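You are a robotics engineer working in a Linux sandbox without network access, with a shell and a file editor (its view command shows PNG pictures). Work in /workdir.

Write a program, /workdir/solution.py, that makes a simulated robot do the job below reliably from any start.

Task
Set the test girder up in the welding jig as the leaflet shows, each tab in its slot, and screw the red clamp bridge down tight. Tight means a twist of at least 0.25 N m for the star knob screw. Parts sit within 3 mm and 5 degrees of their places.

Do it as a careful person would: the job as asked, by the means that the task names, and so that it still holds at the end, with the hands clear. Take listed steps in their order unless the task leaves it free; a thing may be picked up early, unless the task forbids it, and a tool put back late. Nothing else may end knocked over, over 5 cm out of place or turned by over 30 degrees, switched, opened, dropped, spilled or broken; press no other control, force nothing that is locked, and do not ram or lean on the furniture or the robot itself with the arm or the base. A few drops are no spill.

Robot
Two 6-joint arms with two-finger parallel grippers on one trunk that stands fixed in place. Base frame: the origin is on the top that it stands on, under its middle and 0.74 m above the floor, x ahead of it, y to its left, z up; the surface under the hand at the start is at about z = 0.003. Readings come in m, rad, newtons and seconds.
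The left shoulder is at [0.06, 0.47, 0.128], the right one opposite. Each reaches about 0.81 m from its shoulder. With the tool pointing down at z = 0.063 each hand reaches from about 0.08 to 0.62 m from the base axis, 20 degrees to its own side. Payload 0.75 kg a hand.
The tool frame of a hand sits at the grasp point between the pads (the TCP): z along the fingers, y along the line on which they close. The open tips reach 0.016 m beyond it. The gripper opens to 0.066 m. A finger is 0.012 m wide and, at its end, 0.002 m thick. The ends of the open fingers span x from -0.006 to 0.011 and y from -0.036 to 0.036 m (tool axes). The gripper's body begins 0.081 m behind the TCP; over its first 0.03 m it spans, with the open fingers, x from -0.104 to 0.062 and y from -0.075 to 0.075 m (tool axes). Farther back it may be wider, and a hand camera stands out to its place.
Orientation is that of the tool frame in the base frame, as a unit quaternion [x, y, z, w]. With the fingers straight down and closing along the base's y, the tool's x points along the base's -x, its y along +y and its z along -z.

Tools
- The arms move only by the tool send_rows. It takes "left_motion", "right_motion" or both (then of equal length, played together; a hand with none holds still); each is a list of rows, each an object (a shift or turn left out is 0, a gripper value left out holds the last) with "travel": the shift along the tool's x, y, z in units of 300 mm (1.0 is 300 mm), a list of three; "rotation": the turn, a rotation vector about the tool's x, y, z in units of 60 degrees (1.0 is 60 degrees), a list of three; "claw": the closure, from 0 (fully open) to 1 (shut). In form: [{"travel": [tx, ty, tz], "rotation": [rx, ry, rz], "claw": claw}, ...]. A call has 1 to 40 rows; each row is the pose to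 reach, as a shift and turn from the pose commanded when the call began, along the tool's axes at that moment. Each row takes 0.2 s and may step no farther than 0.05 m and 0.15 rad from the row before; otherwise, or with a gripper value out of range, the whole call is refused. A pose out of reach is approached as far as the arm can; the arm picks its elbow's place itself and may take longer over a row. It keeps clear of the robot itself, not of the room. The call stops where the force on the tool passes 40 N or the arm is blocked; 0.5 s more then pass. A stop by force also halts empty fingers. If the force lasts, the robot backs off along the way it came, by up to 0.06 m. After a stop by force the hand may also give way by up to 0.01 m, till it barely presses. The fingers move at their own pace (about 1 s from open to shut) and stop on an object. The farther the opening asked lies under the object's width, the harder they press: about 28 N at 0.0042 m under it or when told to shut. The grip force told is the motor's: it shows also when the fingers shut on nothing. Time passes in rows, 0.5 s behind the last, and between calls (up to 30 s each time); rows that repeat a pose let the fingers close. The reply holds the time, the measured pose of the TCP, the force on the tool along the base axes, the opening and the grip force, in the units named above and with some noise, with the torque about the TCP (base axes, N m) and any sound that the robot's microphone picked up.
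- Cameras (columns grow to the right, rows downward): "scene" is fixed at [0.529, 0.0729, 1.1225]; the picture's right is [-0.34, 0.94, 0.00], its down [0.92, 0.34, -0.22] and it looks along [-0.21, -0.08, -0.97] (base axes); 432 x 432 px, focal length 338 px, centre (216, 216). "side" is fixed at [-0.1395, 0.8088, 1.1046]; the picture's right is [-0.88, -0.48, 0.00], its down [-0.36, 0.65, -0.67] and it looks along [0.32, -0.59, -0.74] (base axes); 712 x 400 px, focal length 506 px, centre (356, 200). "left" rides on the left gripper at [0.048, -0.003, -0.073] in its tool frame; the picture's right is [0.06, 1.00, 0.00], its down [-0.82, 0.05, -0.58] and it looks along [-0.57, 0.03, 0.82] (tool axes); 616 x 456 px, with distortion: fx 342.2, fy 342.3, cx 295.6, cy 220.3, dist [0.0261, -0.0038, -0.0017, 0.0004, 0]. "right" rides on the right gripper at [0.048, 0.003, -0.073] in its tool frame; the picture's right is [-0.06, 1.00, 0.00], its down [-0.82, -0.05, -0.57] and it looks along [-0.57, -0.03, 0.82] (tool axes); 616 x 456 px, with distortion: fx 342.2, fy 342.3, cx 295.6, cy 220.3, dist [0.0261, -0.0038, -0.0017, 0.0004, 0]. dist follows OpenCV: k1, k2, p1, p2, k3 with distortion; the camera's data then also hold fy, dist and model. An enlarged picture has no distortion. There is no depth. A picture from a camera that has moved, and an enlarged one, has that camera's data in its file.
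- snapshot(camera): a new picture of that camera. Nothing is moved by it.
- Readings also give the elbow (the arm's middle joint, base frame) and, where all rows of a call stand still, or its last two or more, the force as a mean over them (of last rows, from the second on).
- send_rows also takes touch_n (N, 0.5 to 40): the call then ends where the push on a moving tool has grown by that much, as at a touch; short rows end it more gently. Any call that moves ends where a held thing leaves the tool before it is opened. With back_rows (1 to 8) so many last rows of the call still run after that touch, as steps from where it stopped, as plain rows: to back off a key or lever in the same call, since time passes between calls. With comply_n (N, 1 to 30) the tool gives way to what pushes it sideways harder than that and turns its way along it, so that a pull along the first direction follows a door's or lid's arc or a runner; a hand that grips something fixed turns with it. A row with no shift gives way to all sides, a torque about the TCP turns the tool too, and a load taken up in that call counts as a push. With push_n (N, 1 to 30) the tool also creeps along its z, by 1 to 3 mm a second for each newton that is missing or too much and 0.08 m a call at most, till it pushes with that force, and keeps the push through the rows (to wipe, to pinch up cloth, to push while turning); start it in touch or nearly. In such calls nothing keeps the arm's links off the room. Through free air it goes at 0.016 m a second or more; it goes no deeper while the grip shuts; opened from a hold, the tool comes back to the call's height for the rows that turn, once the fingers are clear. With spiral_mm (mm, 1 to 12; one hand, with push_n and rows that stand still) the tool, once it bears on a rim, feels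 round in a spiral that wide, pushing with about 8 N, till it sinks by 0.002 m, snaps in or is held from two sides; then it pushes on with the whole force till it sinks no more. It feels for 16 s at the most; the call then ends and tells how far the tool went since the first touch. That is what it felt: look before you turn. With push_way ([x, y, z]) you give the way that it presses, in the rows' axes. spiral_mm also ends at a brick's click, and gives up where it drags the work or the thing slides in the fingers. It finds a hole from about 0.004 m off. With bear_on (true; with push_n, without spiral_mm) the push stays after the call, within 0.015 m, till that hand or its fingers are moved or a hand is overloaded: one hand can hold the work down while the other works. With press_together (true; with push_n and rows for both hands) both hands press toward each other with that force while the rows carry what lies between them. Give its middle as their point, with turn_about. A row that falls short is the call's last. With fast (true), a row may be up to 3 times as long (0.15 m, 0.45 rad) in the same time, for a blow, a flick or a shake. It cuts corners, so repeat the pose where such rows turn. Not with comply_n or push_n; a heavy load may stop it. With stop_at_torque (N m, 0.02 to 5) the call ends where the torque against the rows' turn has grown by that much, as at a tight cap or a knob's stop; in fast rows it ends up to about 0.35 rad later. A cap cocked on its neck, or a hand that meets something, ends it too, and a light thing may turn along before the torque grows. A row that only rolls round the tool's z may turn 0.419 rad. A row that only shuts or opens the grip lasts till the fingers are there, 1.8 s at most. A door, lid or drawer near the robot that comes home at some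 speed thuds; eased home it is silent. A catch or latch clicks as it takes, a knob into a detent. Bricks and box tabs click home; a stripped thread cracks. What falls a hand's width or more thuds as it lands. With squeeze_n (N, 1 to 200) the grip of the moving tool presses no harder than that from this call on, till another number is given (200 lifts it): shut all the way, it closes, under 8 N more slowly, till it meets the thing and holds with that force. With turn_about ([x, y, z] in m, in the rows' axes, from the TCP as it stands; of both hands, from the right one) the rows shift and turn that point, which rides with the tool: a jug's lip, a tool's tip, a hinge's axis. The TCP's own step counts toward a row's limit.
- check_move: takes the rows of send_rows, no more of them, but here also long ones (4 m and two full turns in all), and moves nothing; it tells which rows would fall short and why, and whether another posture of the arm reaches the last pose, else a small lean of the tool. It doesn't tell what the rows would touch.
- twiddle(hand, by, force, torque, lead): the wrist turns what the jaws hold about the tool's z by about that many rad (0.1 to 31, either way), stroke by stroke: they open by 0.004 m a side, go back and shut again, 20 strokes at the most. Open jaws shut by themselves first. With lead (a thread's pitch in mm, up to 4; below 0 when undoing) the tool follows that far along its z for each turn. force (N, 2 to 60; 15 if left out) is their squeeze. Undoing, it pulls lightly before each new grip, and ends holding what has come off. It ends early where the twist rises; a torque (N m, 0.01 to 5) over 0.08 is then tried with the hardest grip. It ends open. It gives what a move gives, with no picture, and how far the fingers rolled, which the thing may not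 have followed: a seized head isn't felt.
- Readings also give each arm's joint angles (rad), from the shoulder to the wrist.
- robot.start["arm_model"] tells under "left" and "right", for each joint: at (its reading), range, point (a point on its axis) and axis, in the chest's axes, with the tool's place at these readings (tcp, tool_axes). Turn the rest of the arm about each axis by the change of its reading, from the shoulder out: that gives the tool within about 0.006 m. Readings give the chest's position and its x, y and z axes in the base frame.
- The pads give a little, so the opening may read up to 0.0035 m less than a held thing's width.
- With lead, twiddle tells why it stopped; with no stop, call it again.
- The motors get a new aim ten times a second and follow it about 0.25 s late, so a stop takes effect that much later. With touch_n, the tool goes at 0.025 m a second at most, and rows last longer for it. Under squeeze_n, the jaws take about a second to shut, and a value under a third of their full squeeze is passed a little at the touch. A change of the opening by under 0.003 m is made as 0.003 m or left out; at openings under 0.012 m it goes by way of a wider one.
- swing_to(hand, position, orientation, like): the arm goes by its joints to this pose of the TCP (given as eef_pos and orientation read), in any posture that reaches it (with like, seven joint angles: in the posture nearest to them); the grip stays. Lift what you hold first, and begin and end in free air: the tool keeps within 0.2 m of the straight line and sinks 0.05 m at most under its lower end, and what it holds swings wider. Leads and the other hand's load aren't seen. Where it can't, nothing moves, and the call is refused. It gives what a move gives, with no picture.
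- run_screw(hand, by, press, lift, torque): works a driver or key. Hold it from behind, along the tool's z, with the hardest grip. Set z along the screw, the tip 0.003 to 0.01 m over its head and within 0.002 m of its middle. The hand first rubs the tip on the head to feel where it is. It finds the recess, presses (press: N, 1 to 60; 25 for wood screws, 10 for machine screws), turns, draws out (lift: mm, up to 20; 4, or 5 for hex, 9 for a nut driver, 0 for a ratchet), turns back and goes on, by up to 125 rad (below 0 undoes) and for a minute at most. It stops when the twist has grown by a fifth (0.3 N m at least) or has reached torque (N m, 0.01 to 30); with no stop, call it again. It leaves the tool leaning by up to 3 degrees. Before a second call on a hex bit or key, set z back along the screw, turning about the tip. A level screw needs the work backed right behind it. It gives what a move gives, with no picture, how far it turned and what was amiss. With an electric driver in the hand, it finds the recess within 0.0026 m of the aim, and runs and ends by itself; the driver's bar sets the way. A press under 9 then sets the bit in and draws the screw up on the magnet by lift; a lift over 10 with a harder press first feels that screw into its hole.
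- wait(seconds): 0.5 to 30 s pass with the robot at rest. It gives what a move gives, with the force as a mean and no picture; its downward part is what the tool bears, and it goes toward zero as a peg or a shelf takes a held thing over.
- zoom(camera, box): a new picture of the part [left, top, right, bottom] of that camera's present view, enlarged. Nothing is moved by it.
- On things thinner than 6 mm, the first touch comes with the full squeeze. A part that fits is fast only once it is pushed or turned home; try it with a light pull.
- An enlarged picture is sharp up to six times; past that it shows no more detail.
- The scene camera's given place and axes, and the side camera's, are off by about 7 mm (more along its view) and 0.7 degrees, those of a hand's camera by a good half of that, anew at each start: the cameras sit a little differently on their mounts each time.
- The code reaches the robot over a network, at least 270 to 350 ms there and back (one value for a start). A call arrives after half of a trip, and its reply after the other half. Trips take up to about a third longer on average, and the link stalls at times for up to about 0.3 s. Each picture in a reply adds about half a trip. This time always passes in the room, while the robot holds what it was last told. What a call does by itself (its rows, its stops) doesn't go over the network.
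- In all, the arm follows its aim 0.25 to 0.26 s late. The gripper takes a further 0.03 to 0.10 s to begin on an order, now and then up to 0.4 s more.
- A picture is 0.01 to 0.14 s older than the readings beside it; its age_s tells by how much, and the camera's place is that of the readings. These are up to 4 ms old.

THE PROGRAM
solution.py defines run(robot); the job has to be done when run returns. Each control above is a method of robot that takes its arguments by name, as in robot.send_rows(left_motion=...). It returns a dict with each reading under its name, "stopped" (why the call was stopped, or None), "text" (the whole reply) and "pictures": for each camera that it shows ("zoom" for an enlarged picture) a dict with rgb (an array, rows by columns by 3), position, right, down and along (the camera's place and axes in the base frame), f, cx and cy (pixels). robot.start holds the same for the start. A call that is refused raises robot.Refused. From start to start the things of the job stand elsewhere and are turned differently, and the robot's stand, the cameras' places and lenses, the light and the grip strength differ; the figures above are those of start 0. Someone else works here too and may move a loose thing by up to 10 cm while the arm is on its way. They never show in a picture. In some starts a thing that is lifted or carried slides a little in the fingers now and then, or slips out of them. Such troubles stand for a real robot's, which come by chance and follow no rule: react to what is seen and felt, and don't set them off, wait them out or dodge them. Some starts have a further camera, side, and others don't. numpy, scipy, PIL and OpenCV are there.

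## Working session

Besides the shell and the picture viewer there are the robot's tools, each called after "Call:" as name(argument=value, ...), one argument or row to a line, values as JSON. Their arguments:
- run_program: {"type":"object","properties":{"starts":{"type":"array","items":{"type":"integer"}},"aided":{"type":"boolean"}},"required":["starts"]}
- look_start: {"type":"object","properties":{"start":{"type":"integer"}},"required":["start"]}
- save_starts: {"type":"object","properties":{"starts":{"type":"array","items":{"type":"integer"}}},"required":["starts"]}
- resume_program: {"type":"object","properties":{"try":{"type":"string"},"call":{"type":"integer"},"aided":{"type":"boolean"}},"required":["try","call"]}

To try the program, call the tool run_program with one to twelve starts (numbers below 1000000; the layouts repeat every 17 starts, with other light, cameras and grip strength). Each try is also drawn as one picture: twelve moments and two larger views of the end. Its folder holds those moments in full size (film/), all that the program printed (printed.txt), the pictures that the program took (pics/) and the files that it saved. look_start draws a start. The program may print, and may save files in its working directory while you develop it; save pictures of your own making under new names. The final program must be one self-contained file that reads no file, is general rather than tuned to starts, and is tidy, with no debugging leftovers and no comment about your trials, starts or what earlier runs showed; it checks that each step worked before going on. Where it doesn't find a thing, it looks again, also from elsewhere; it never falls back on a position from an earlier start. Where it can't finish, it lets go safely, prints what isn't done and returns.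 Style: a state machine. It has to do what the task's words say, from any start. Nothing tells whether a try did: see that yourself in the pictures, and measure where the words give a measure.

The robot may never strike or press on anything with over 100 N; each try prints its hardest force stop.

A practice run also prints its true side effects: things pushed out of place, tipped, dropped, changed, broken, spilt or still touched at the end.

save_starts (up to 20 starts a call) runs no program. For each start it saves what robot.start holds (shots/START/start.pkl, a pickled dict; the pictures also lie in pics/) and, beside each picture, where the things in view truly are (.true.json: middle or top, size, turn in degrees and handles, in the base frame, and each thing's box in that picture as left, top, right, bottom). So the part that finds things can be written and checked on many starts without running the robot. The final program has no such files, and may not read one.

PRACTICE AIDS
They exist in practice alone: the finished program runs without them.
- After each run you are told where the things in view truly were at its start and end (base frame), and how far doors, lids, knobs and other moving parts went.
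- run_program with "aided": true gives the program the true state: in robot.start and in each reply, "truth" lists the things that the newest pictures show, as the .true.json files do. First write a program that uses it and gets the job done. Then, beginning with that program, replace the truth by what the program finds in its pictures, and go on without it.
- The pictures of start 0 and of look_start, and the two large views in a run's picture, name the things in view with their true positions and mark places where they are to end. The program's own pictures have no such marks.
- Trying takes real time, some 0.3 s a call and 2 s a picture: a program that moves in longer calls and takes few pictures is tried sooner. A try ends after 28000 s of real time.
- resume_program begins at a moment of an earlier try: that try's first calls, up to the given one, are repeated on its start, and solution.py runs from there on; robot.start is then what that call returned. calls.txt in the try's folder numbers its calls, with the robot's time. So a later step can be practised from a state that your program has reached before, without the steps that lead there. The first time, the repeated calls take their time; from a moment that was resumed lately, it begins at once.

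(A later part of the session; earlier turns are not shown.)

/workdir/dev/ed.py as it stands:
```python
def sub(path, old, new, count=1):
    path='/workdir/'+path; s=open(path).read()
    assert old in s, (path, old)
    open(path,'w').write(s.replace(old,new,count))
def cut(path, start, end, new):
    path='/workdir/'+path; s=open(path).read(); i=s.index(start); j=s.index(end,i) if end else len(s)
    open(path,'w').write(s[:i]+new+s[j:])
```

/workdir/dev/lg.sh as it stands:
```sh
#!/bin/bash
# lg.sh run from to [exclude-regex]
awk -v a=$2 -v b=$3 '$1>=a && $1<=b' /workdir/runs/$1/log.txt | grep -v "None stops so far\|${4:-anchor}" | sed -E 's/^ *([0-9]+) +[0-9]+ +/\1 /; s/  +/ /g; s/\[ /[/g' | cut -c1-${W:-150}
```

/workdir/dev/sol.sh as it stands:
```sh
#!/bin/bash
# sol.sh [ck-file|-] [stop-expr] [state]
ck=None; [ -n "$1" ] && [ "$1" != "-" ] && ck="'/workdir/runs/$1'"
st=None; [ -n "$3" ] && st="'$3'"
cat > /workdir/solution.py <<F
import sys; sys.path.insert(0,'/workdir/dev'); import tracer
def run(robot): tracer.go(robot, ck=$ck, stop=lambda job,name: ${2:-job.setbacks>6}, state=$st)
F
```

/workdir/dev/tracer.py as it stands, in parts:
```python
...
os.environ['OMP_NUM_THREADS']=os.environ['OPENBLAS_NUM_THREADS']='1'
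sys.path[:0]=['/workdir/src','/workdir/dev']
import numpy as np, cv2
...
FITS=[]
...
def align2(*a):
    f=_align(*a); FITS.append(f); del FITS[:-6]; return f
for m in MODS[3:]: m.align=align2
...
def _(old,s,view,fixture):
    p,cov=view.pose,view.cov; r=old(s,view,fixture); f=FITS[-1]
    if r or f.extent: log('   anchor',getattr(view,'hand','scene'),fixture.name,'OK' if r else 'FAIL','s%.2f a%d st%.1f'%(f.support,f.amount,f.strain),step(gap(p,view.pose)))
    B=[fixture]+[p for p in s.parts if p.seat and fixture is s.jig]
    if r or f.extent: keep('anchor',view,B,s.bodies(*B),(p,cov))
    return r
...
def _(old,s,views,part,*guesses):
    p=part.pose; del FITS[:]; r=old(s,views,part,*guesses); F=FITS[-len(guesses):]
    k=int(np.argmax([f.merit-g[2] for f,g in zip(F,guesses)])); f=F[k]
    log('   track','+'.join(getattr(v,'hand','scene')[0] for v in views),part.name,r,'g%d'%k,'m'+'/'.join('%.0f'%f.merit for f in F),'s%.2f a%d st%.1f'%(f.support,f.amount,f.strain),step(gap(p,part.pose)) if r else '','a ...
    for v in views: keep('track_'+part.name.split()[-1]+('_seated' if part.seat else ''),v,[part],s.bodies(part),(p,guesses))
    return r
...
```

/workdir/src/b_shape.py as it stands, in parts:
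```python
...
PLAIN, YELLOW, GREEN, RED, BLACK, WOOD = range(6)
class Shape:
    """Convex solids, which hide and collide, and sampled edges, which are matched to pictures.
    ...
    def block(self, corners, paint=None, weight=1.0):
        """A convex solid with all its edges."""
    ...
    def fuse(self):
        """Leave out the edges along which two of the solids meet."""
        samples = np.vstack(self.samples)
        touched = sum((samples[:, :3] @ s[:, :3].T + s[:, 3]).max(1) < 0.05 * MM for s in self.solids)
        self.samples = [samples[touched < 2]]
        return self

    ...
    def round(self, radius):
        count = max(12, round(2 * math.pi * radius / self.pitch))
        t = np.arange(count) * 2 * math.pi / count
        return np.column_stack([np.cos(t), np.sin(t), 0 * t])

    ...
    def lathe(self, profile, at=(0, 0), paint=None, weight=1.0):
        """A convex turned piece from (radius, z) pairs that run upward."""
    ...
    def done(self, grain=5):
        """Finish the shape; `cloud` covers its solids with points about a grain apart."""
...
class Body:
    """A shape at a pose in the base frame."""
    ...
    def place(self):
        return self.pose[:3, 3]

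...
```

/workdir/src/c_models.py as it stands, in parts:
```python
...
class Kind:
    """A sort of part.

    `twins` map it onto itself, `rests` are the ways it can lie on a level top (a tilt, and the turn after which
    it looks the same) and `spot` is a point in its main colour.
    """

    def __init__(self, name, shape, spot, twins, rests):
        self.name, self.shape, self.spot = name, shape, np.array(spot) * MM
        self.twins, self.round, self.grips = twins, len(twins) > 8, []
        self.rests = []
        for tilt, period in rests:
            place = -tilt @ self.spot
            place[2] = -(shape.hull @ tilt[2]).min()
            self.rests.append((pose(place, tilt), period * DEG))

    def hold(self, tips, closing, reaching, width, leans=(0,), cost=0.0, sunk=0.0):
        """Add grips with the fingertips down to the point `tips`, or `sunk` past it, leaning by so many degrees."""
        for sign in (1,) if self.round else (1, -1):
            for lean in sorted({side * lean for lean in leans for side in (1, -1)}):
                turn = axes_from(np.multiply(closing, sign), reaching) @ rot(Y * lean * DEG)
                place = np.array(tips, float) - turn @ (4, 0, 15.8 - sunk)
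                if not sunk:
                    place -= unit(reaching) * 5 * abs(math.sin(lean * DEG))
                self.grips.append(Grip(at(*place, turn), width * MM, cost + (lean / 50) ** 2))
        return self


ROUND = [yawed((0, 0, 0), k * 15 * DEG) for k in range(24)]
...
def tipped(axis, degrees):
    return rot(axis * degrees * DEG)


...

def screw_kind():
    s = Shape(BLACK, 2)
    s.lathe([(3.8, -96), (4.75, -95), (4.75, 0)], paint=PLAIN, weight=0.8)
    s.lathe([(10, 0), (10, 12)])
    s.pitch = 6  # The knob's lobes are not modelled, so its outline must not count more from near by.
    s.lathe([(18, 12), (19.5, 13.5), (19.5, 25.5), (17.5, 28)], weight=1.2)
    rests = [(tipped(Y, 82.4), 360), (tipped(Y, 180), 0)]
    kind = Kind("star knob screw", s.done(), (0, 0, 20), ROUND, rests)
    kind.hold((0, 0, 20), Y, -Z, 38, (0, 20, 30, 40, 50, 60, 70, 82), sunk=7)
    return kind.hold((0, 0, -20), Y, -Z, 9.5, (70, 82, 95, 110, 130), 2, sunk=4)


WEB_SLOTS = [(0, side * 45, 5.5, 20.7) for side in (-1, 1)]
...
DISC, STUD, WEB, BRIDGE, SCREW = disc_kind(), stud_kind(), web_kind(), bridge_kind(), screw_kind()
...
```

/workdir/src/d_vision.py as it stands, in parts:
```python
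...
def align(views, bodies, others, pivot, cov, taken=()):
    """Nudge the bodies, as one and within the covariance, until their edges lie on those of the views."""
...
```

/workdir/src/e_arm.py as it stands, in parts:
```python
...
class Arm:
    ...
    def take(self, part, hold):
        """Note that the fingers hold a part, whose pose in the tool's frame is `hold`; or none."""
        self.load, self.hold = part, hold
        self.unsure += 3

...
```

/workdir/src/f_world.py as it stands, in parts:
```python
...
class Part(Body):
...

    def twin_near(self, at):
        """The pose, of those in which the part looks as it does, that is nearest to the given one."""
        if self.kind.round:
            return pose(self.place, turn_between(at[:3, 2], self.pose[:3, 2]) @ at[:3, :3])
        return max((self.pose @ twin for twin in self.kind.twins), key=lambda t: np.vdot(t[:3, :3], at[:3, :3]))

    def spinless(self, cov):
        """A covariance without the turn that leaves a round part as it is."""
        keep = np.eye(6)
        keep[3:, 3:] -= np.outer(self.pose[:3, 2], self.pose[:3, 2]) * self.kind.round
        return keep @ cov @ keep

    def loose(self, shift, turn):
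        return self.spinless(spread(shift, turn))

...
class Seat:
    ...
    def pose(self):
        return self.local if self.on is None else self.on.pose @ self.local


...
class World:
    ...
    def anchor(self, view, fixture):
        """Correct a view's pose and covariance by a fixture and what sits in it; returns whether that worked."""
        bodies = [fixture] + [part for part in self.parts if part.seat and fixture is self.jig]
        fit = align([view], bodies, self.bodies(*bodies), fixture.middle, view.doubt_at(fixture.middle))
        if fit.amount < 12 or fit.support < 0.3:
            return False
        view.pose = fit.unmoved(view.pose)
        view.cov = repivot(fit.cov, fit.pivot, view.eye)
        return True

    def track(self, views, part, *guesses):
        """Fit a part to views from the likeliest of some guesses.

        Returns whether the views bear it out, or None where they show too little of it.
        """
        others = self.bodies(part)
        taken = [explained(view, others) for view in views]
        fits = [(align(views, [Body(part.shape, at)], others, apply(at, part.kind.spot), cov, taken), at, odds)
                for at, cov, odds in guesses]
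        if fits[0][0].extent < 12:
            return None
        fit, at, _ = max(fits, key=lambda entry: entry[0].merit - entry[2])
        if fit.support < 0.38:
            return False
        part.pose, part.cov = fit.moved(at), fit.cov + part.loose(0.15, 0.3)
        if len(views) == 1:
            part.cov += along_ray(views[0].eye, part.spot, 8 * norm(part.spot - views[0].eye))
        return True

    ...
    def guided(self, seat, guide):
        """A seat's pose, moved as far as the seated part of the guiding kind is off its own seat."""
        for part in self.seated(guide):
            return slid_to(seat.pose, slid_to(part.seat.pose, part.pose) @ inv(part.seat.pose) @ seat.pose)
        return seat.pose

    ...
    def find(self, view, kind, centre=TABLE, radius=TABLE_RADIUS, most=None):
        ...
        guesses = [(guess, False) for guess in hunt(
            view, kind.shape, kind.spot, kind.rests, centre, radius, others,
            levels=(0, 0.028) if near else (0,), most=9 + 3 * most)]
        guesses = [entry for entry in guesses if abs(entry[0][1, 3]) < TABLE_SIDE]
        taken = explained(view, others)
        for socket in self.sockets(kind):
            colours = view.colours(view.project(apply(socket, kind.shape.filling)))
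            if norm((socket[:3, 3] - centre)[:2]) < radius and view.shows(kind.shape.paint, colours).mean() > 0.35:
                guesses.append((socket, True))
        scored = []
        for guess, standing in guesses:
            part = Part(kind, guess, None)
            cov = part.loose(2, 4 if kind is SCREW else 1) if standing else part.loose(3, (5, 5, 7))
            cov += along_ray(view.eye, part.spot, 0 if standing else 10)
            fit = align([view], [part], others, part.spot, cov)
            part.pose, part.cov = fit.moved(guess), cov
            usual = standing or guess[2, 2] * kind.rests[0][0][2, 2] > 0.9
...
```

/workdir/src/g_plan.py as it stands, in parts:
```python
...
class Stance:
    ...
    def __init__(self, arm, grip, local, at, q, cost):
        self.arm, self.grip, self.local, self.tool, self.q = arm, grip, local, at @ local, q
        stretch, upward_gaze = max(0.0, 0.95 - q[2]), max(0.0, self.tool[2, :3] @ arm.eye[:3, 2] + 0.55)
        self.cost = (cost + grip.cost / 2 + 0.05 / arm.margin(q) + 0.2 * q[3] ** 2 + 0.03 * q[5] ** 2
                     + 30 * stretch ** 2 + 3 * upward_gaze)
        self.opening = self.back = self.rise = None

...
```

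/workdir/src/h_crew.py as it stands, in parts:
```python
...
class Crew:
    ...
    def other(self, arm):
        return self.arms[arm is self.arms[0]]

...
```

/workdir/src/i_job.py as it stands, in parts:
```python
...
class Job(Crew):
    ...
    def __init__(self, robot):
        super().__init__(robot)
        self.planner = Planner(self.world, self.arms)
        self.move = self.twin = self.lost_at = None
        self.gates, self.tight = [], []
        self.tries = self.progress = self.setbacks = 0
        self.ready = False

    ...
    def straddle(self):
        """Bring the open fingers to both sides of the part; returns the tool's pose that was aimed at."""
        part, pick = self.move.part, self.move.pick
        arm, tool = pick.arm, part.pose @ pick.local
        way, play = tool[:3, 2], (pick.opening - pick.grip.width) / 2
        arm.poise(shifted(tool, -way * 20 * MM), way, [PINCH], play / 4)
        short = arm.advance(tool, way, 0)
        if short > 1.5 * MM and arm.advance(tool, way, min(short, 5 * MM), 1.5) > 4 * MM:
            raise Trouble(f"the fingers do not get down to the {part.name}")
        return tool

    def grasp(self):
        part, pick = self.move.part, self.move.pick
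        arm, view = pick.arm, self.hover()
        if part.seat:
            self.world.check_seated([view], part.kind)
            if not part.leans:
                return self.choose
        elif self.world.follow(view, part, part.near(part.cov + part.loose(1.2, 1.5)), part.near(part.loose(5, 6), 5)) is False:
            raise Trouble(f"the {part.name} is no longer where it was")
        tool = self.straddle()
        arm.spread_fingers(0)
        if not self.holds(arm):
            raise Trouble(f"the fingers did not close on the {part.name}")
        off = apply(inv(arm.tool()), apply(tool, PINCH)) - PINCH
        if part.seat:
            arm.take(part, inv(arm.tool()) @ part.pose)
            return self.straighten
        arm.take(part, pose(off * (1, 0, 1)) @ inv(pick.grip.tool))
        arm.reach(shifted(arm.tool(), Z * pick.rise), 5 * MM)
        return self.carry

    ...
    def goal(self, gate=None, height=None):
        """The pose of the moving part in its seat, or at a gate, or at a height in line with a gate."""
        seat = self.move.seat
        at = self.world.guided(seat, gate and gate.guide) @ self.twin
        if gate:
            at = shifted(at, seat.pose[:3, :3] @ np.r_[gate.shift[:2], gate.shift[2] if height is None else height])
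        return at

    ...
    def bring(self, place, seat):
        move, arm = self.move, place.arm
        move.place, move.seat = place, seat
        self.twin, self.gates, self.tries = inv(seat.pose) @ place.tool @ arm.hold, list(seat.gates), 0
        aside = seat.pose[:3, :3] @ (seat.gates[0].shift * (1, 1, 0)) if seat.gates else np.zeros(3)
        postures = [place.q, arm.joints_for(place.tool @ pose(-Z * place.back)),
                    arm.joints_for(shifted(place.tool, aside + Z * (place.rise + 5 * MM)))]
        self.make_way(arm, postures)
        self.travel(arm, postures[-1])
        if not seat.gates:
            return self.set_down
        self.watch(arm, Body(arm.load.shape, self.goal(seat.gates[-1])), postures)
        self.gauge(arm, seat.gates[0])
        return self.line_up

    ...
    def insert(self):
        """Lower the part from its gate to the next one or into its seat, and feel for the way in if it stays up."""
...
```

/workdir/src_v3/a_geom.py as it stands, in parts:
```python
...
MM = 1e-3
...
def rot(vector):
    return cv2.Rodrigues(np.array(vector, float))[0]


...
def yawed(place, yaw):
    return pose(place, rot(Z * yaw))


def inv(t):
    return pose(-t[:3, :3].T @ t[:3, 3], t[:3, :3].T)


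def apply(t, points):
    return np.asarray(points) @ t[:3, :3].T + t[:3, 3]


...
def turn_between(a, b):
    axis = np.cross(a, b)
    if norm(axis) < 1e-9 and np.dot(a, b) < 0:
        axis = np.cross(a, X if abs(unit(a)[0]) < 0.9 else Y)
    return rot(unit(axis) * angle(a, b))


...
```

```bash
cd /workdir; cp -r src src_v4; cat > /tmp/e1.py <<'E'
import sys; sys.path.insert(0,'/workdir/dev')
from ed import *
C='/workdir/src/c_models.py'; F='/workdir/src/f_world.py'; G='/workdir/src/g_plan.py'; I='/workdir/src/i_job.py'
sub(C,'''    `twins` map it onto itself, `rests` are the ways it can lie on a level top (a tilt, and the turn after which
    it looks the same) and `spot` is a point in its main colour.
    """

    def __init__(self, name, shape, spot, twins, rests):
        self.name, self.shape, self.spot = name, shape, np.array(spot) * MM
        self.twins, self.round, self.grips = twins, len(twins) > 8, []
''','''    `twins` map it onto itself, `rests` are the ways it can lie on a level top (a tilt, and the turn after which
    it looks the same) and `spot` is a point in its main colour. A round part with lobes is handled as if it had
    none, but it is looked for at `spins` that lie `spin` apart.
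    """

    def __init__(self, name, shape, spot, twins, rests, lobes=0):
        self.name, self.shape, self.spot = name, shape, np.array(spot) * MM
        self.twins, self.round, self.grips = twins, len(twins) > 8, []
        self.spin = 2 * math.pi / lobes / 3 if lobes else 0
        self.spins = [yawed((0, 0, 0), spin) for spin in sorted({0, -self.spin, self.spin}, key=abs)]
''')
sub(C,'''    def hold(self, tips, closing''','''    def twin_near(self, own, other):
        """Of the poses in which the part is as it is in its own, the nearest to the other one."""
        if self.round:
            return pose(own[:3, 3], turn_between(other[:3, 2], own[:3, 2]) @ other[:3, :3])
        return max((own @ twin for twin in self.twins), key=lambda t: np.vdot(t[:3, :3], other[:3, :3]))

    def hold(self, tips, closing''')
cut(C,'def screw_kind():','    kind.hold((0, 0, 20), Y, -Z, 38','''def screw_kind():
    s = Shape(BLACK, 2)
    s.lathe([(3.95, -95.5), (4.85, -94.6), (4.85, 0)], paint=PLAIN, weight=0.8)
    s.lathe([(10, 0), (10, 11.3)])
    rim = ((17.2, -math.pi / 7), (19.6, -0.117), (20.05, 0), (19.6, 0.117), (17.2, math.pi / 7))
    levels = ((0.87, 11.3), (1, 13.3), (1, 24), (0.89, 26.7))
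    for lobe in np.arange(7) * 2 * math.pi / 7:
        s.block([(0, 0, 11.3), (0, 0, 26.7)] + [rot(Z * (lobe + aside)) @ (-radius * scale, 0, z)
                                                for radius, aside in rim for scale, z in levels])
    rests = [(tipped(Y, 82.8), 360), (tipped(Y, 180), 360 / 7)]
    kind = Kind("star knob screw", s.fuse().done(), (0, 0, 19), ROUND, rests, 7)
''')
cut(F,'    def twin_near(self, at):','    def loose(self','''    def twin_near(self, at):
        return self.kind.twin_near(self.pose, at)

    def spinless(self, cov):
        """A covariance without the turn that leaves a round part as it is, but for that of its lobes."""
        axis = np.r_[0, 0, 0, self.pose[:3, 2]] * self.kind.round
        keep = np.eye(6) - np.outer(axis, axis)
        return keep @ cov @ keep + np.outer(axis, axis) * (self.kind.spin / 2) ** 2

''')
sub(F,'''[part for part in self.parts if part.seat and fixture is self.jig]''','''[p for p in self.parts if p.seat and p.kind is not SCREW and fixture is self.jig]''')
sub(F,'''        fits = [(align(views, [Body(part.shape, at)], others, apply(at, part.kind.spot), cov, taken), at, odds)
''','''        guesses = [(at @ spin, cov, odds + 2 * bool(spin[0, 1])) for at, cov, odds in guesses for spin in part.kind.spins]
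        fits = [(align(views, [Body(part.shape, at)], others, apply(at, part.kind.spot), cov, taken), at, odds)
''')
sub(F,'''                guesses.append((socket, True))''','''                guesses += [(socket @ spin, True) for spin in kind.spins]''')
sub(G,'''        self.arm, self.grip, self.local, self.tool, self.q = arm, grip, local, at @ local, q''','''        self.arm, self.grip, self.local, self.at, self.tool, self.q = arm, grip, local, at, at @ local, q''')
sub(I,'''        self.move = self.twin = self.lost_at = None''','''        self.move = self.lost_at = None''')
sub(I,'''        arm, tool = pick.arm, part.pose @ pick.local''','''        arm, tool = pick.arm, part.twin_near(pick.at) @ pick.local''')
sub(I,'''        arm.take(part, pose(off * (1, 0, 1)) @ inv(pick.grip.tool))''','''        arm.take(part, part.kind.twin_near(pose(off * (1, 0, 1)) @ inv(pick.grip.tool), inv(tool) @ part.pose))''')
sub(I,'''        seat = self.move.seat
        at = self.world.guided(seat, gate and gate.guide) @ self.twin
''','''        seat, place = self.move.seat, self.move.place
        at = seat.kind.twin_near(self.world.guided(seat, gate and gate.guide), place.tool @ place.arm.hold)
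''')
sub(I,'''        self.twin, self.gates, self.tries = inv(seat.pose) @ place.tool @ arm.hold, list(seat.gates), 0''','''        self.gates, self.tries = list(seat.gates), 0''')
T='/workdir/dev/tracer.py'
sub(T,'''r=old(s,views,part,*guesses); F=FITS[-len(guesses):]
    k=int(np.argmax([f.merit-g[2] for f,g in zip(F,guesses)])); f=F[k]''','''r=old(s,views,part,*guesses); ns=len(part.kind.spins); F=FITS[-len(guesses)*ns:]
    F=[max(F[i*ns:i*ns+ns],key=lambda f:f.merit) for i in range(len(guesses))]
    k=int(np.argmax([f.merit-g[2] for f,g in zip(F,guesses)])); f=F[k]''')
sub(T,'del FITS[:-6]','del FITS[:-30]')
sub(T,"if p.seat and fixture is s.jig]","if p.seat and p.kind is not SCREW and fixture is s.jig]")
E
python /tmp/e1.py; cat dev/ed.py; cd src; python -c "
from i_job import *
print(len(SCREW.shape.samples),len(SCREW.shape.planes),len(SCREW.shape.cloud),len(SCREW.shape.filling)); 
for r,p in SCREW.rests: print(r.round(4),p, apply(r,(0,0,-0.0946)))
"; grep -n "spot" c_models.py | head
```

```text
def sub(path, old, new, count=1):
    path='/workdir/'+path; s=open(path).read()
    assert old in s, (path, old)
    open(path,'w').write(s.replace(old,new,count))
def cut(path, start, end, new):
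    path='/workdir/'+path; s=open(path).read(); i=s.index(start); j=s.index(end,i) if end else len(s)
    open(path,'w').write(s[:i]+new+s[j:])
181 78 486 144
[[ 0.1323  0.      0.9912 -0.0198]
 [ 0.      1.      0.      0.    ]
 [-0.9912  0.      0.1323  0.0175]
 [ 0.      0.      0.      1.    ]] 6.283185307179586 [-0.1135933   0.          0.00503179]
[[-1.     0.     0.    -0.   ]
 [ 0.     1.     0.     0.   ]
 [-0.     0.    -1.     0.028]
 [ 0.     0.     0.     1.   ]] 0.0 [-1.40344523e-17  0.00000000e+00  1.22600000e-01]
132:    it looks the same) and `spot` is a point in its main colour.
135:    def __init__(self, name, shape, spot, twins, rests):
136:        self.name, self.shape, self.spot = name, shape, np.array(spot) * MM
140:            place = -tilt @ self.spotTraceback (most recent call last):
  File "/tmp/e1.py", line 4, in <module>
    sub(C,'''    `twins` map it onto itself, `rests` are the ways it can lie on a level top (a tilt, and the turn after which
    ~~~^^^^^^^^^^^^^^^^^^^^^^^^^^^^^^^^^^^^^^^^^^^^^^^^^^^^^^^^^^^^^^^^^^^^^^^^^^^^^^^^^^^^^^^^^^^^^^^^^^^^^^^^^^^^^^^^^^^^^^
        it looks the same) and `spot` is a point in its main colour.
        ^^^^^^^^^^^^^^^^^^^^^^^^^^^^^^^^^^^^^^^^^^^^^^^^^^^^^^^^^^^^
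    ...<14 lines>...
            self.spins = [yawed((0, 0, 0), spin) for spin in sorted({0, -self.spin, self.spin}, key=abs)]
            ^^^^^^^^^^^^^^^^^^^^^^^^^^^^^^^^^^^^^^^^^^^^^^^^^^^^^^^^^^^^^^^^^^^^^^^^^^^^^^^^^^^^^^^^^^^^^
    ''')
    ^^^^
  File "/workdir/dev/ed.py", line 2, in sub
    path='/workdir/'+path; s=open(path).read()
                             ~~~~^^^^^^
FileNotFoundError: [Errno 2] No such file or directory: '/workdir//workdir/src/c_models.py'
```

```bash
cd /workdir; sed -i "s#path='/workdir/'+path;#path=os.path.join('/workdir',path);#" dev/ed.py; sed -i '1i import os' dev/ed.py; python /tmp/e1.py; cd src; python -c "
from i_job import *
print(len(SCREW.shape.samples),len(SCREW.shape.planes),len(SCREW.shape.cloud),len(SCREW.shape.filling)); 
for r,p in SCREW.rests: print(r.round(4),p, apply(r,(0,0,-0.0946)))
"; cd ..; dev/sol.sh 017_start58/ck/0742_choose.pkl "job.setbacks>4"
```

```text
511 152 605 356
[[ 0.1253  0.      0.9921 -0.0189]
 [ 0.      1.      0.      0.    ]
 [-0.9921  0.      0.1253  0.0167]
 [ 0.      0.      0.      1.    ]] 6.283185307179586 [-0.11270423  0.          0.0048614 ]
[[-1.      0.      0.     -0.    ]
 [ 0.      1.      0.      0.    ]
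 [-0.      0.     -1.      0.0267]
 [ 0.      0.      0.      1.    ]] 0.8975979010256552 [-1.39119876e-17  0.00000000e+00  1.21300000e-01]
```

Call:
resume_program(
  try="017_start58",
  call=742,
  aided=true,
)

```text
start 58: the program ran to its end; ended at 2234 s after 162 calls; force stops 0; side effects: none; picture: runs/019_start58/film.png
truly, at the start (base frame, m): dark bottom flange middle [0.226, 0.385, 0.023], turned -90.0 degrees; bright top flange middle [0.316, 0.385, 0.023], turned -90.0 degrees; long web plate middle [0.385, 0.385, 0.04], turned -90.0 degrees; narrow stiffener middle [0.452, 0.497, 0.037], turned -90.0 degrees; narrow stiffener middle [0.452, 0.452, 0.037], turned -90.0 degrees; narrow stiffener middle [0.452, 0.407, 0.037], turned -90.0 degrees; narrow stiffener middle [0.452, 0.362, 0.037], turned -90.0 degrees; girder end plate middle [0.452, 0.317, 0.037], turned -90.0 degrees; girder end plate middle [0.452, 0.272, 0.037], turned -90.0 degrees; yellow stop disc middle [0.092, -0.21, 0.017], turned 105.0 degrees; yellow stop disc middle [0.628, -0.272, 0.017], turned 99.0 degrees; yellow stop disc middle [0.39, -0.083, 0.017], turned -135.0 degrees; yellow stop disc middle [0.558, -0.293, 0.017], turned 29.0 degrees; yellow stop disc middle [0.419, -0.007, 0.017], turned 177.0 degrees; yellow stop disc middle [0.224, -0.467, 0.017], turned -23.0 degrees; brass earth stud middle [0.452, -0.199, 0.058], turned -90.0 degrees
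truly, at the end (base frame, m): dark bottom flange middle [0.278, 0.049, 0.033], turned -90.0 degrees; bright top flange middle [0.278, 0.049, 0.099], turned -90.0 degrees; long web plate middle [0.278, 0.049, 0.066], turned -90.0 degrees; narrow stiffener middle [0.262, 0.021, 0.063], turned -90.0 degrees; narrow stiffener middle [0.262, 0.077, 0.063], turned 90.0 degrees; girder end plate middle [0.277, -0.047, 0.063], turned -90.0 degrees; girder end plate middle [0.278, 0.145, 0.063], turned -90.0 degrees; yellow stop disc middle [0.278, 0.175, 0.027], turned 31.0 degrees; yellow stop disc middle [0.228, 0.125, 0.027], turned -157.0 degrees; yellow stop disc middle [0.328, -0.025, 0.027], turned -106.0 degrees; yellow stop disc middle [0.278, -0.075, 0.027], turned 73.0 degrees; yellow stop disc middle [0.328, 0.125, 0.027], turned 176.0 degrees; yellow stop disc middle [0.228, -0.025, 0.027], turned -23.0 degrees; brass earth stud middle [0.328, -0.075, 0.042], turned -62.0 degrees; red clamp bridge middle [0.278, 0.05, 0.073], turned 89.0 degrees; star knob screw middle [0.328, 0.05, 0.089], turned -175.0 degrees
The girder is set up and clamped.
calls 904 real 888 s cpu 32 s seated 19
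```

```bash
cd /workdir; W=210 dev/lg.sh 019_start58 0 9999 "anchor\|follow\|claw" | head -120
```

```text
743 call swing_to {'hand': 'left', 'position': [0.31, 0.26, 0.23], 'like': [0.25, -0.28, 0.0, 2.08, 0.82, 1.27, -1.62], 'orientation': [0.68, 0.63, -0.27, 0.28]} None 
744 call swing_to {'hand': 'right', 'position': [0.27, 0.06, 0.19], 'like': [1.25, 0.74, 0.0, 0.63, -0.18, 1.64, 1.22], 'orientation': [-0.0, 0.99, 0.05, 0.11]} None 
744 == choose 
744 == inspect right star knob screw [168. -227. 18.] -> jig [50. 0. 96.] lean 35/50 cost 2.3
747 track r star knob screw True g0 m17 s0.55 a37 st2.6 [-1.5 -2.2 -3.5] [-3.5 -24.1 3.5]° at [222.6 -319.4 20.5] ERR [107.1 -9. 0. ] tilt 82/81
747 find star knob screw 2.1s 0.60[168. -228. 20.] t82
747 track r star knob screw True g0 m27 s0.63 a42 st0.0 [0. 0. 0.] [-0. -0. -0.]° at [167.7 -227.5 19.9] ERR [-1.2 -1.2 0.3] tilt 82/82
747 == grasp right star knob screw [168. -227. 20.] -> jig [50. 0. 96.] lean 32/50 cost 2.2
750 track r star knob screw True g0 m35/29 s0.63 a48 st0.3 [-0. -0.3 -0.4] [-0.1 -0. 0.1]° at [168. -227.5 20. ] ERR [-0.9 -1.2 0.4] tilt 82/82
755 advance right 4 short 1.3 miss [0.1 1.6 0.9] [0.1 0.3 0.1]° w55.5 F [2. 2. 4.]
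757 == carry 
758 track r star knob screw True g0 m45/41/38/38 s0.78 a49 st1.3 [0.2 -0.1 -0.8] [-0.7 -0.3 0.4]° at [166.5 -225.3 39.4] ERR [-0.9 -0.7 -0.1] tilt 82/82
758 HOLD [-0.3 0.1 1. ] [-1. -0. 0.2]°
763 track r+l clamp bridge True g0 m130 s0.70 a119 st0.2 [-0.1 0. 0. ] [0. 0. -0.]° at [268.4 59.6 108.5] ERR [0.4 -0.5 -0.5] tilt 0/0
763 track r+l star knob screw True g0 m58/54/52/51 s0.56 a79 st1.1 [-0.1 0.3 0.8] [0. 0.1 0.1]° at [321.5 56.6 253.1] ERR [0.9 -0.5 -0.3] tilt 0/0
763 GAUGE toes [3.2 -2. 108.1] turn [0.2 -0.1 -0.2] hold [-0.1 -0.1 0.1] [-0. 0.1 0.1]°
763 == line_up 
768 track r+l clamp bridge True g0 m176 s0.73 a154 st0.2 [-0.1 -0. 0. ] [-0. 0. 0.]° at [268.4 59.6 108.5] ERR [0.3 -0.5 -0.5] tilt 0/0
768 track r+l star knob screw True g0 m71/67/66/64 s0.58 a90 st1.6 [0.1 0.4 1.1] [0.1 -0.1 0. ]° at [318.1 59.5 236.6] ERR [0.7 -0.5 0.2] tilt 0/0
768 GAUGE toes [0.4 1.2 91.6] turn [0.4 -0.3 -0. ] hold [1. -0.3 -0.6] [-0.2 0.2 -0.1]°
771 track r+l clamp bridge True g0 m173 s0.72 a153 st0.2 [-0. 0. 0.] [0. 0. -0.]° at [268.3 59.6 108.5] ERR [0.3 -0.5 -0.5] tilt 0/0
771 track r+l star knob screw True g0 m70/66/63/63 s0.58 a89 st1.5 [0.5 0.4 -0. ] [-0.2 -0. 0.1]° at [318.4 59.6 236.7] ERR [0.8 -0. 0.3] tilt 0/0
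771 GAUGE toes [0.2 0. 91.7] turn [-0.2 -0. 0.2] hold [-0.1 -0.1 -0.2] [0.1 -0.1 -0.1]°
771 == insert 
781 advance right 10 short 22.4 miss [-0.1 -0.9 22.4] [0.4 -0.5 -0.4]° w38.5 F [8. 9. 2.]
783 track r+l clamp bridge True g0 m245 s0.74 a214 st0.4 [0. -0.1 0. ] [-0. -0. -0.2]° at [268.3 59.5 108.5] ERR [0.3 0.4 -0.5] tilt 0/0
783 track r+l star knob screw True g0 m66/62/61/60 s0.58 a86 st1.8 [0.4 0.6 -0.2] [-0.3 0.1 -0.1]° at [318.5 58.5 184.1] ERR [0.2 -0.7 -0.3] tilt 0/0
783 GAUGE toes [1. -0. 39.1] turn [0.2 -0.4 -0.4] hold [-0.4 0.2 0.5] [0. -0.2 0.2]°
783 == line_up 
787 track r+l star knob screw True g0 m44/40/38/36 s0.48 a81 st1.2 [0.3 0.4 0.4] [-0. -0.1 -0.1]° at [318. 59.1 150.1] ERR [0.6 0.4 0.7] tilt 0/0
787 GAUGE toes [0.6 -0.3 5.1] turn [-0.3 -0.3 -0.2] hold [-0.1 -0.2 0. ] [-0.2 0. -0.1]°
787 == insert 
789 advance right 2 short -2.6 miss [0.1 0.5 -2.6] [0.2 0.1 -0.1]° w38.5 F [1. 0. 5.]
791 track r+l star knob screw True g0 m38/33/31/30 s0.47 a76 st1.8 [0.4 0.3 0.6] [-0.5 0.2 0.1]° at [318.2 59. 143. ] ERR [0.4 -0.6 0.6] tilt 0/0
791 GAUGE toes [-0.2 -0.2 -2. ] turn [-0.2 0.1 -0.1] hold [0.3 0. -0.5] [0.3 -0.3 0.2]°
791 == release 
794 == verify 
796 track r+l star knob screw True g0 m52/-5 s0.49 a93 st0.1 [0. 0.1 -0.1] [-0.1 -0. 0.1]° at [318.2 59.1 143. ] ERR [0.5 -0.5 0.6] tilt 0/0
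796 VERIFY star knob screw seated [0.1 0.3 0. ] [0. 0. 0.]°
796 == choose 
796 == inspect right star knob screw [223. -317. 22.] -> jig [-50. 0. 96.] lean 31/49 cost 3.7
799 find star knob screw 2.0s 0.51[222. -318. 18.] t79
799 track r star knob screw True g0 m32 s0.60 a48 st0.2 [0.4 -0.4 1. ] [3.8 16.3 -2.8]° at [222.2 -318.5 18.8] ERR [-80.7 -326.7 -78.1] tilt 0/81
799 == grasp right star knob screw [224. -320. 23.] -> jig [-50. 0. 96.] lean 20/59 cost 3.0
802 track r star knob screw True g0 m31/27 s0.58 a50 st2.0 [-0.6 2.1 -3.1] [1. -0.2 -0.7]° at [223. -317.9 19.7] ERR [-79.2 -326.1 -76.4] tilt 0/82
807 advance right 3 short 0.3 miss [0.6 -0.2 0.3] [-0.1 0. -0.1]° w45.5 F [0. -1. 8.]
809 == carry 
810 track r star knob screw True g0 m52/52/49/49 s0.80 a58 st3.2 [0.3 1.3 -2. ] [0.5 -0. 0.2]° at [224. -316.1 59.4] 
810 HOLD [-0.9 0.9 2. ] [-0.1 -0.4 -0.1]°
813 track r+l clamp bridge True g0 m223 s0.75 a193 st2.1 [-0.9 -0.3 0.1] [-0. -0. -0.5]° at [267.5 59.3 108.6] ERR [0.4 0.2 -0.4] tilt 0/0
813 track r+l star knob screw True g0 m57/56/54/53 s0.55 a87 st3.5 [-1.3 1.5 0.4] [3.3 1.1 1.7]° at [216.3 57. 251.4] 
813 GAUGE toes [-2.5 3.1 106.6] turn [3.2 0.7 -0. ] hold [0.9 -1.4 1.4] [1.6 3.6 -0.7]°
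813 == line_up 
817 track r+l clamp bridge True g0 m225 s0.74 a196 st0.7 [-0.1 -0.1 0.1] [-0. -0. -0.1]° at [267.3 59.2 108.6] ERR [0.3 0.1 -0.4] tilt 0/0
817 track r+l star knob screw True g0 m69/64/62/61 s0.55 a94 st1.3 [0.4 0.4 0.1] [-0. 0.1 0.1]° at [217.4 59.9 235.6] 
817 GAUGE toes [-0.3 0.1 90.6] turn [0.2 0.2 -0. ] hold [-0.1 -0.1 0.4] [-0. 0.1 -0.1]°
817 == insert 
829 advance right 12 short -3.0 miss [0.5 -1.2 -3. ] [0. -0.1 -0.2]° w38.5 F [1. 3. 3.]
831 track r+l clamp bridge True g0 m216 s0.73 a192 st2.0 [1. -0.1 0.1] [-0. -0. 0.3]° at [268.3 59.1 108.6] ERR [0.3 -0. -0.4] tilt 0/0
831 track r+l star knob screw True g0 m29/25/22/21 s0.45 a67 st1.5 [0.6 0.1 0.4] [-0.6 -0.1 -0. ]° at [217.8 59.1 159.2] 
831 GAUGE toes [0.5 -2.2 14.2] turn [-0.7 -0.5 -0.2] hold [-0.4 0.3 -0.4] [-0. -0.6 0. ]°
831 == line_up 
836 track r+l star knob screw True g0 m23/19/17/16 s0.44 a62 st1.0 [0.1 0.4 0.4] [-0.1 0.1 -0.1]° at [218.4 58.8 148. ] 
836 GAUGE toes [0.7 -1.1 3. ] turn [-0.2 -0.1 -0.2] hold [-0.1 -0.5 0.2] [-0. -0.1 0.1]°
841 track r+l star knob screw True g0 m46/41/40/38 s0.52 a75 st1.9 [0.5 0.7 0.6] [0.6 0.2 0.4]° at [218. 58.3 149.5] 
841 GAUGE toes [-0.1 0.9 4.6] turn [1.1 0.1 -0. ] hold [0.3 0.1 -0. ] [0.3 0.7 -0.2]°
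841 == insert 
843 advance right 2 short -1.0 miss [-0.4 -1.5 -1. ] [0.3 0.3 -0. ]° w38.5 F [-2. -6. 7.]
845 track r+l star knob screw True g0 m36/36/33/33 s0.50 a70 st3.1 [0.3 2.1 0.5] [3.2 0.3 -1.6]° at [217.6 58.1 143.8] 
845 GAUGE toes [-1.4 6.3 -0.9] turn [3.8 0.5 -0. ] hold [1. 0.2 1.6] [-1.8 3.2 0.5]°
845 == release 
848 == verify 
850 track r+l star knob screw True g0 m40/-25 s0.48 a80 st1.4 [0.3 -0.2 -0.8] [-3.6 -0.6 1.4]° at [218. 59.3 143. ] ERR [-100.2 -1.6 0.6] tilt 0/0
850 VERIFY star knob screw seated [-0.1 -0.2 0. ] [0. 0. 0.]°
850 == choose 
850 == tighten 
860 advance left 3 short 1.6 miss [-0.3 0.3 1.6] [-0.1 0.2 0.1]° w55.9 F [11. -16. 4.]
861 advance left 1 short 1.0 miss [-0.3 -0. 1. ] [-0.2 0.1 0.1]° w55.9 F [9. -15. 4.]
861 == turn 
862 call twiddle {'hand': 'left', 'by': 20, 'torque': 0.45, 'lead': 1.5} the force on the tool changed by as much as was asked; the commanded pose is now the measured one stopped: the force on the tool changed 
864 track l+r star knob screw True g0 m19 s0.54 a35 st1.0 [-0.1 -0.6 -2.7] [-0.1 0.1 18. ]° at [318.1 58.5 142.3] ERR [-0.8 -0.6 -0.1] tilt 0/0
865 call twiddle {'hand': 'left', 'by': 20, 'torque': 0.45, 'lead': 1.5} the jaws are shut, and hold nothing fingers rolled: 0.0 | strokes: 0 | stopped: the jaws are shut, and hold nothing
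867 track l+r star knob screw False g0 m-11 s0.28 a10 st0.5 at [318.1 58.5 142.3] ERR [-0.8 -0.6 -0.1] tilt 0/0
868 call twiddle {'hand': 'left', 'by': 20, 'torque': 0.45, 'lead': 1.5} the jaws are shut, and hold nothing fingers rolled: 0.0 | strokes: 0 | stopped: the jaws are shut, and hold nothing
870 track l+r star knob screw False g0 m-11 s0.28 a10 st0.4 at [318.1 58.5 142.3] ERR [-0.8 -0.6 -0.1] tilt 0/0
871 call twiddle {'hand': 'left', 'by': 20, 'torque': 0.45, 'lead': 1.5} the jaws are shut, and hold nothing fingers rolled: 0.0 | strokes: 0 | stopped: the jaws are shut, and hold nothing
873 track l+r star knob screw False g0 m-11 s0.28 a10 st0.7 at [318.1 58.5 142.3] ERR [-0.8 -0.6 -0.1] tilt 0/0
875 call swing_to {'hand': 'left', 'position': [0.32, 0.05, 0.23], 'like': [1.0, 0.49, 0.0, 0.94, 0.06, 1.67, -1.95], 'orientation': [0.99, 0.09, -0.01, 0.05]} None 
875 == choose 
875 == tighten 
885 advance left 5 short 6.4 miss [1.5 -0.3 6.4] [-0.5 -0.3 0.3]° w56.2 F [0. -2. 6.]
887 advance left 2 short -0.8 miss [1.4 -0.1 -0.8] [-0.5 -0.2 0.4]° w56.2 F [0. -2. 5.]
887 == turn 
888 call twiddle {'hand': 'left', 'by': 20, 'torque': 0.45, 'lead': 1.5} None fingers rolled: 3.368 | strokes: 5
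890 track l+r star knob screw True g0 m85 s0.58 a107 st1.0 [0.1 -0.2 -2.8] [0.3 -0.1 -21.4]° at [218.1 59. 142.2] ERR [-0.6 0. -0.2] tilt 0/0
891 call twiddle {'hand': 'left', 'by': 20, 'torque': 0.45, 'lead': 1.5} None fingers rolled: 0.593 | strokes: 3
893 track l+r star knob screw True g0 m87 s0.56 a112 st0.6 [-0.1 -0.3 0. ] [-0.4 -0. 13.8]° at [218. 58.8 142.3] ERR [-100.7 -1.5 -0.1] tilt 0/0
894 call twiddle {'hand': 'left', 'by': 20, 'torque': 0.45, 'lead': 1.5} None fingers rolled: 0.052 | strokes: 3
896 track l+r star knob screw True g0 m92 s0.57 a115 st0.2 [0.1 -0. -0. ] [0. 0.1 -1. ]° at [218. 58.8 142.2] ERR [-100.7 -1.5 -0.2] tilt 0/0
897 call twiddle {'hand': 'left', 'by': 20, 'torque': 0.45, 'lead': 1.5} the grip shut on nothing fingers rolled: 0.017 | strokes: 1 | stopped: the grip shut on nothing
899 track l+r star knob screw True g0 m26 s0.44 a63 st1.7 [0.4 1.2 -0.5] [0.6 0.1 -16.5]° at [218.4 59.9 141.7] ERR [-100.3 0.3 -0.7] tilt 0/1
901 call swing_to {'hand': 'left', 'position': [0.22, 0.03, 0.23], 'like': [1.21, 0.35, 0.0, 1.14, 0.04, 1.6, -3.02], 'orientation': [0.85, -0.52, 0.02, 0.04]} None 
901 == choose 
901 == tighten 
901 == finish 
```

```bash
cd /workdir; W=900 dev/lg.sh 019_start58 860 901 "anchor\|track" | cut -c1-900; python dev/show.py 019_start58 3 420 863:raw:full 864:raw 866:raw:full 867:raw 890:raw 899:raw
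```

```text
860 advance left 3 short 1.6 miss [-0.3 0.3 1.6] [-0.1 0.2 0.1]° w55.9 F [11. -16. 4.]
861 advance left 1 short 1.0 miss [-0.3 -0. 1. ] [-0.2 0.1 0.1]° w55.9 F [9. -15. 4.]
861 == turn 
862 call twiddle {'hand': 'left', 'by': 20, 'torque': 0.45, 'lead': 1.5} the force on the tool changed by as much as was asked; the commanded pose is now the measured one stopped: the force on the tool changed by as much as was asked; the commanded pose is now the measured one | fingers rolled: 2.618 | strokes: 2
865 call twiddle {'hand': 'left', 'by': 20, 'torque': 0.45, 'lead': 1.5} the jaws are shut, and hold nothing fingers rolled: 0.0 | strokes: 0 | stopped: the jaws are shut, and hold nothing
868 call twiddle {'hand': 'left', 'by': 20, 'torque': 0.45, 'lead': 1.5} the jaws are shut, and hold nothing fingers rolled: 0.0 | strokes: 0 | stopped: the jaws are shut, and hold nothing
871 call twiddle {'hand': 'left', 'by': 20, 'torque': 0.45, 'lead': 1.5} the jaws are shut, and hold nothing fingers rolled: 0.0 | strokes: 0 | stopped: the jaws are shut, and hold nothing
874 follow left 2 miss [1.2 -1.6 -8.5] [0.8 0.8 0.1]° at [318. 59. 204.] w0.0 F [-11. 17. -8.]
875 call swing_to {'hand': 'left', 'position': [0.32, 0.05, 0.23], 'like': [1.0, 0.49, 0.0, 0.94, 0.06, 1.67, -1.95], 'orientation': [0.99, 0.09, -0.01, 0.05]} None 
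875 == choose 
875 == tighten 
876 follow right 1 miss [1.9 -2.6 1.1] [0.5 0.1 -0.4]° at [182. -160. 211.] w65.9 F [5. 6. 4.]
877 follow left 1 miss [0.4 0.4 1.4] [-0.1 0.1 -0.1]° at [218. 60. 202.] w0.0 F [8. -17. 5.]
878 claw left 56.0 -> 56.2 moved [-0.1 0.2 0.2] [-0. -0. 0.]°
880 follow left 3 miss [-0.8 0.5 1. ] [-0.3 -0.2 0.1]° at [217. 60. 177.] w56.2 F [2. -5. 5.]
885 advance left 5 short 6.4 miss [1.5 -0.3 6.4] [-0.5 -0.3 0.3]° w56.2 F [0. -2. 6.]
887 advance left 2 short -0.8 miss [1.4 -0.1 -0.8] [-0.5 -0.2 0.4]° w56.2 F [0. -2. 5.]
887 == turn 
888 call twiddle {'hand': 'left', 'by': 20, 'torque': 0.45, 'lead': 1.5} None fingers rolled: 3.368 | strokes: 5
891 call twiddle {'hand': 'left', 'by': 20, 'torque': 0.45, 'lead': 1.5} None fingers rolled: 0.593 | strokes: 3
894 call twiddle {'hand': 'left', 'by': 20, 'torque': 0.45, 'lead': 1.5} None fingers rolled: 0.052 | strokes: 3
897 call twiddle {'hand': 'left', 'by': 20, 'torque': 0.45, 'lead': 1.5} the grip shut on nothing fingers rolled: 0.017 | strokes: 1 | stopped: the grip shut on nothing
900 follow left 2 miss [2.5 1.1 2. ] [-0.3 -0.5 0.1]° at [218. 45. 213.] w0.0 F [-3. 10. -7.]
901 call swing_to {'hand': 'left', 'position': [0.22, 0.03, 0.23], 'like': [1.21, 0.35, 0.0, 1.14, 0.04, 1.6, -3.02], 'orientation': [0.85, -0.52, 0.02, 0.04]} None 
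901 == choose 
901 == tighten 
901 == finish 
```

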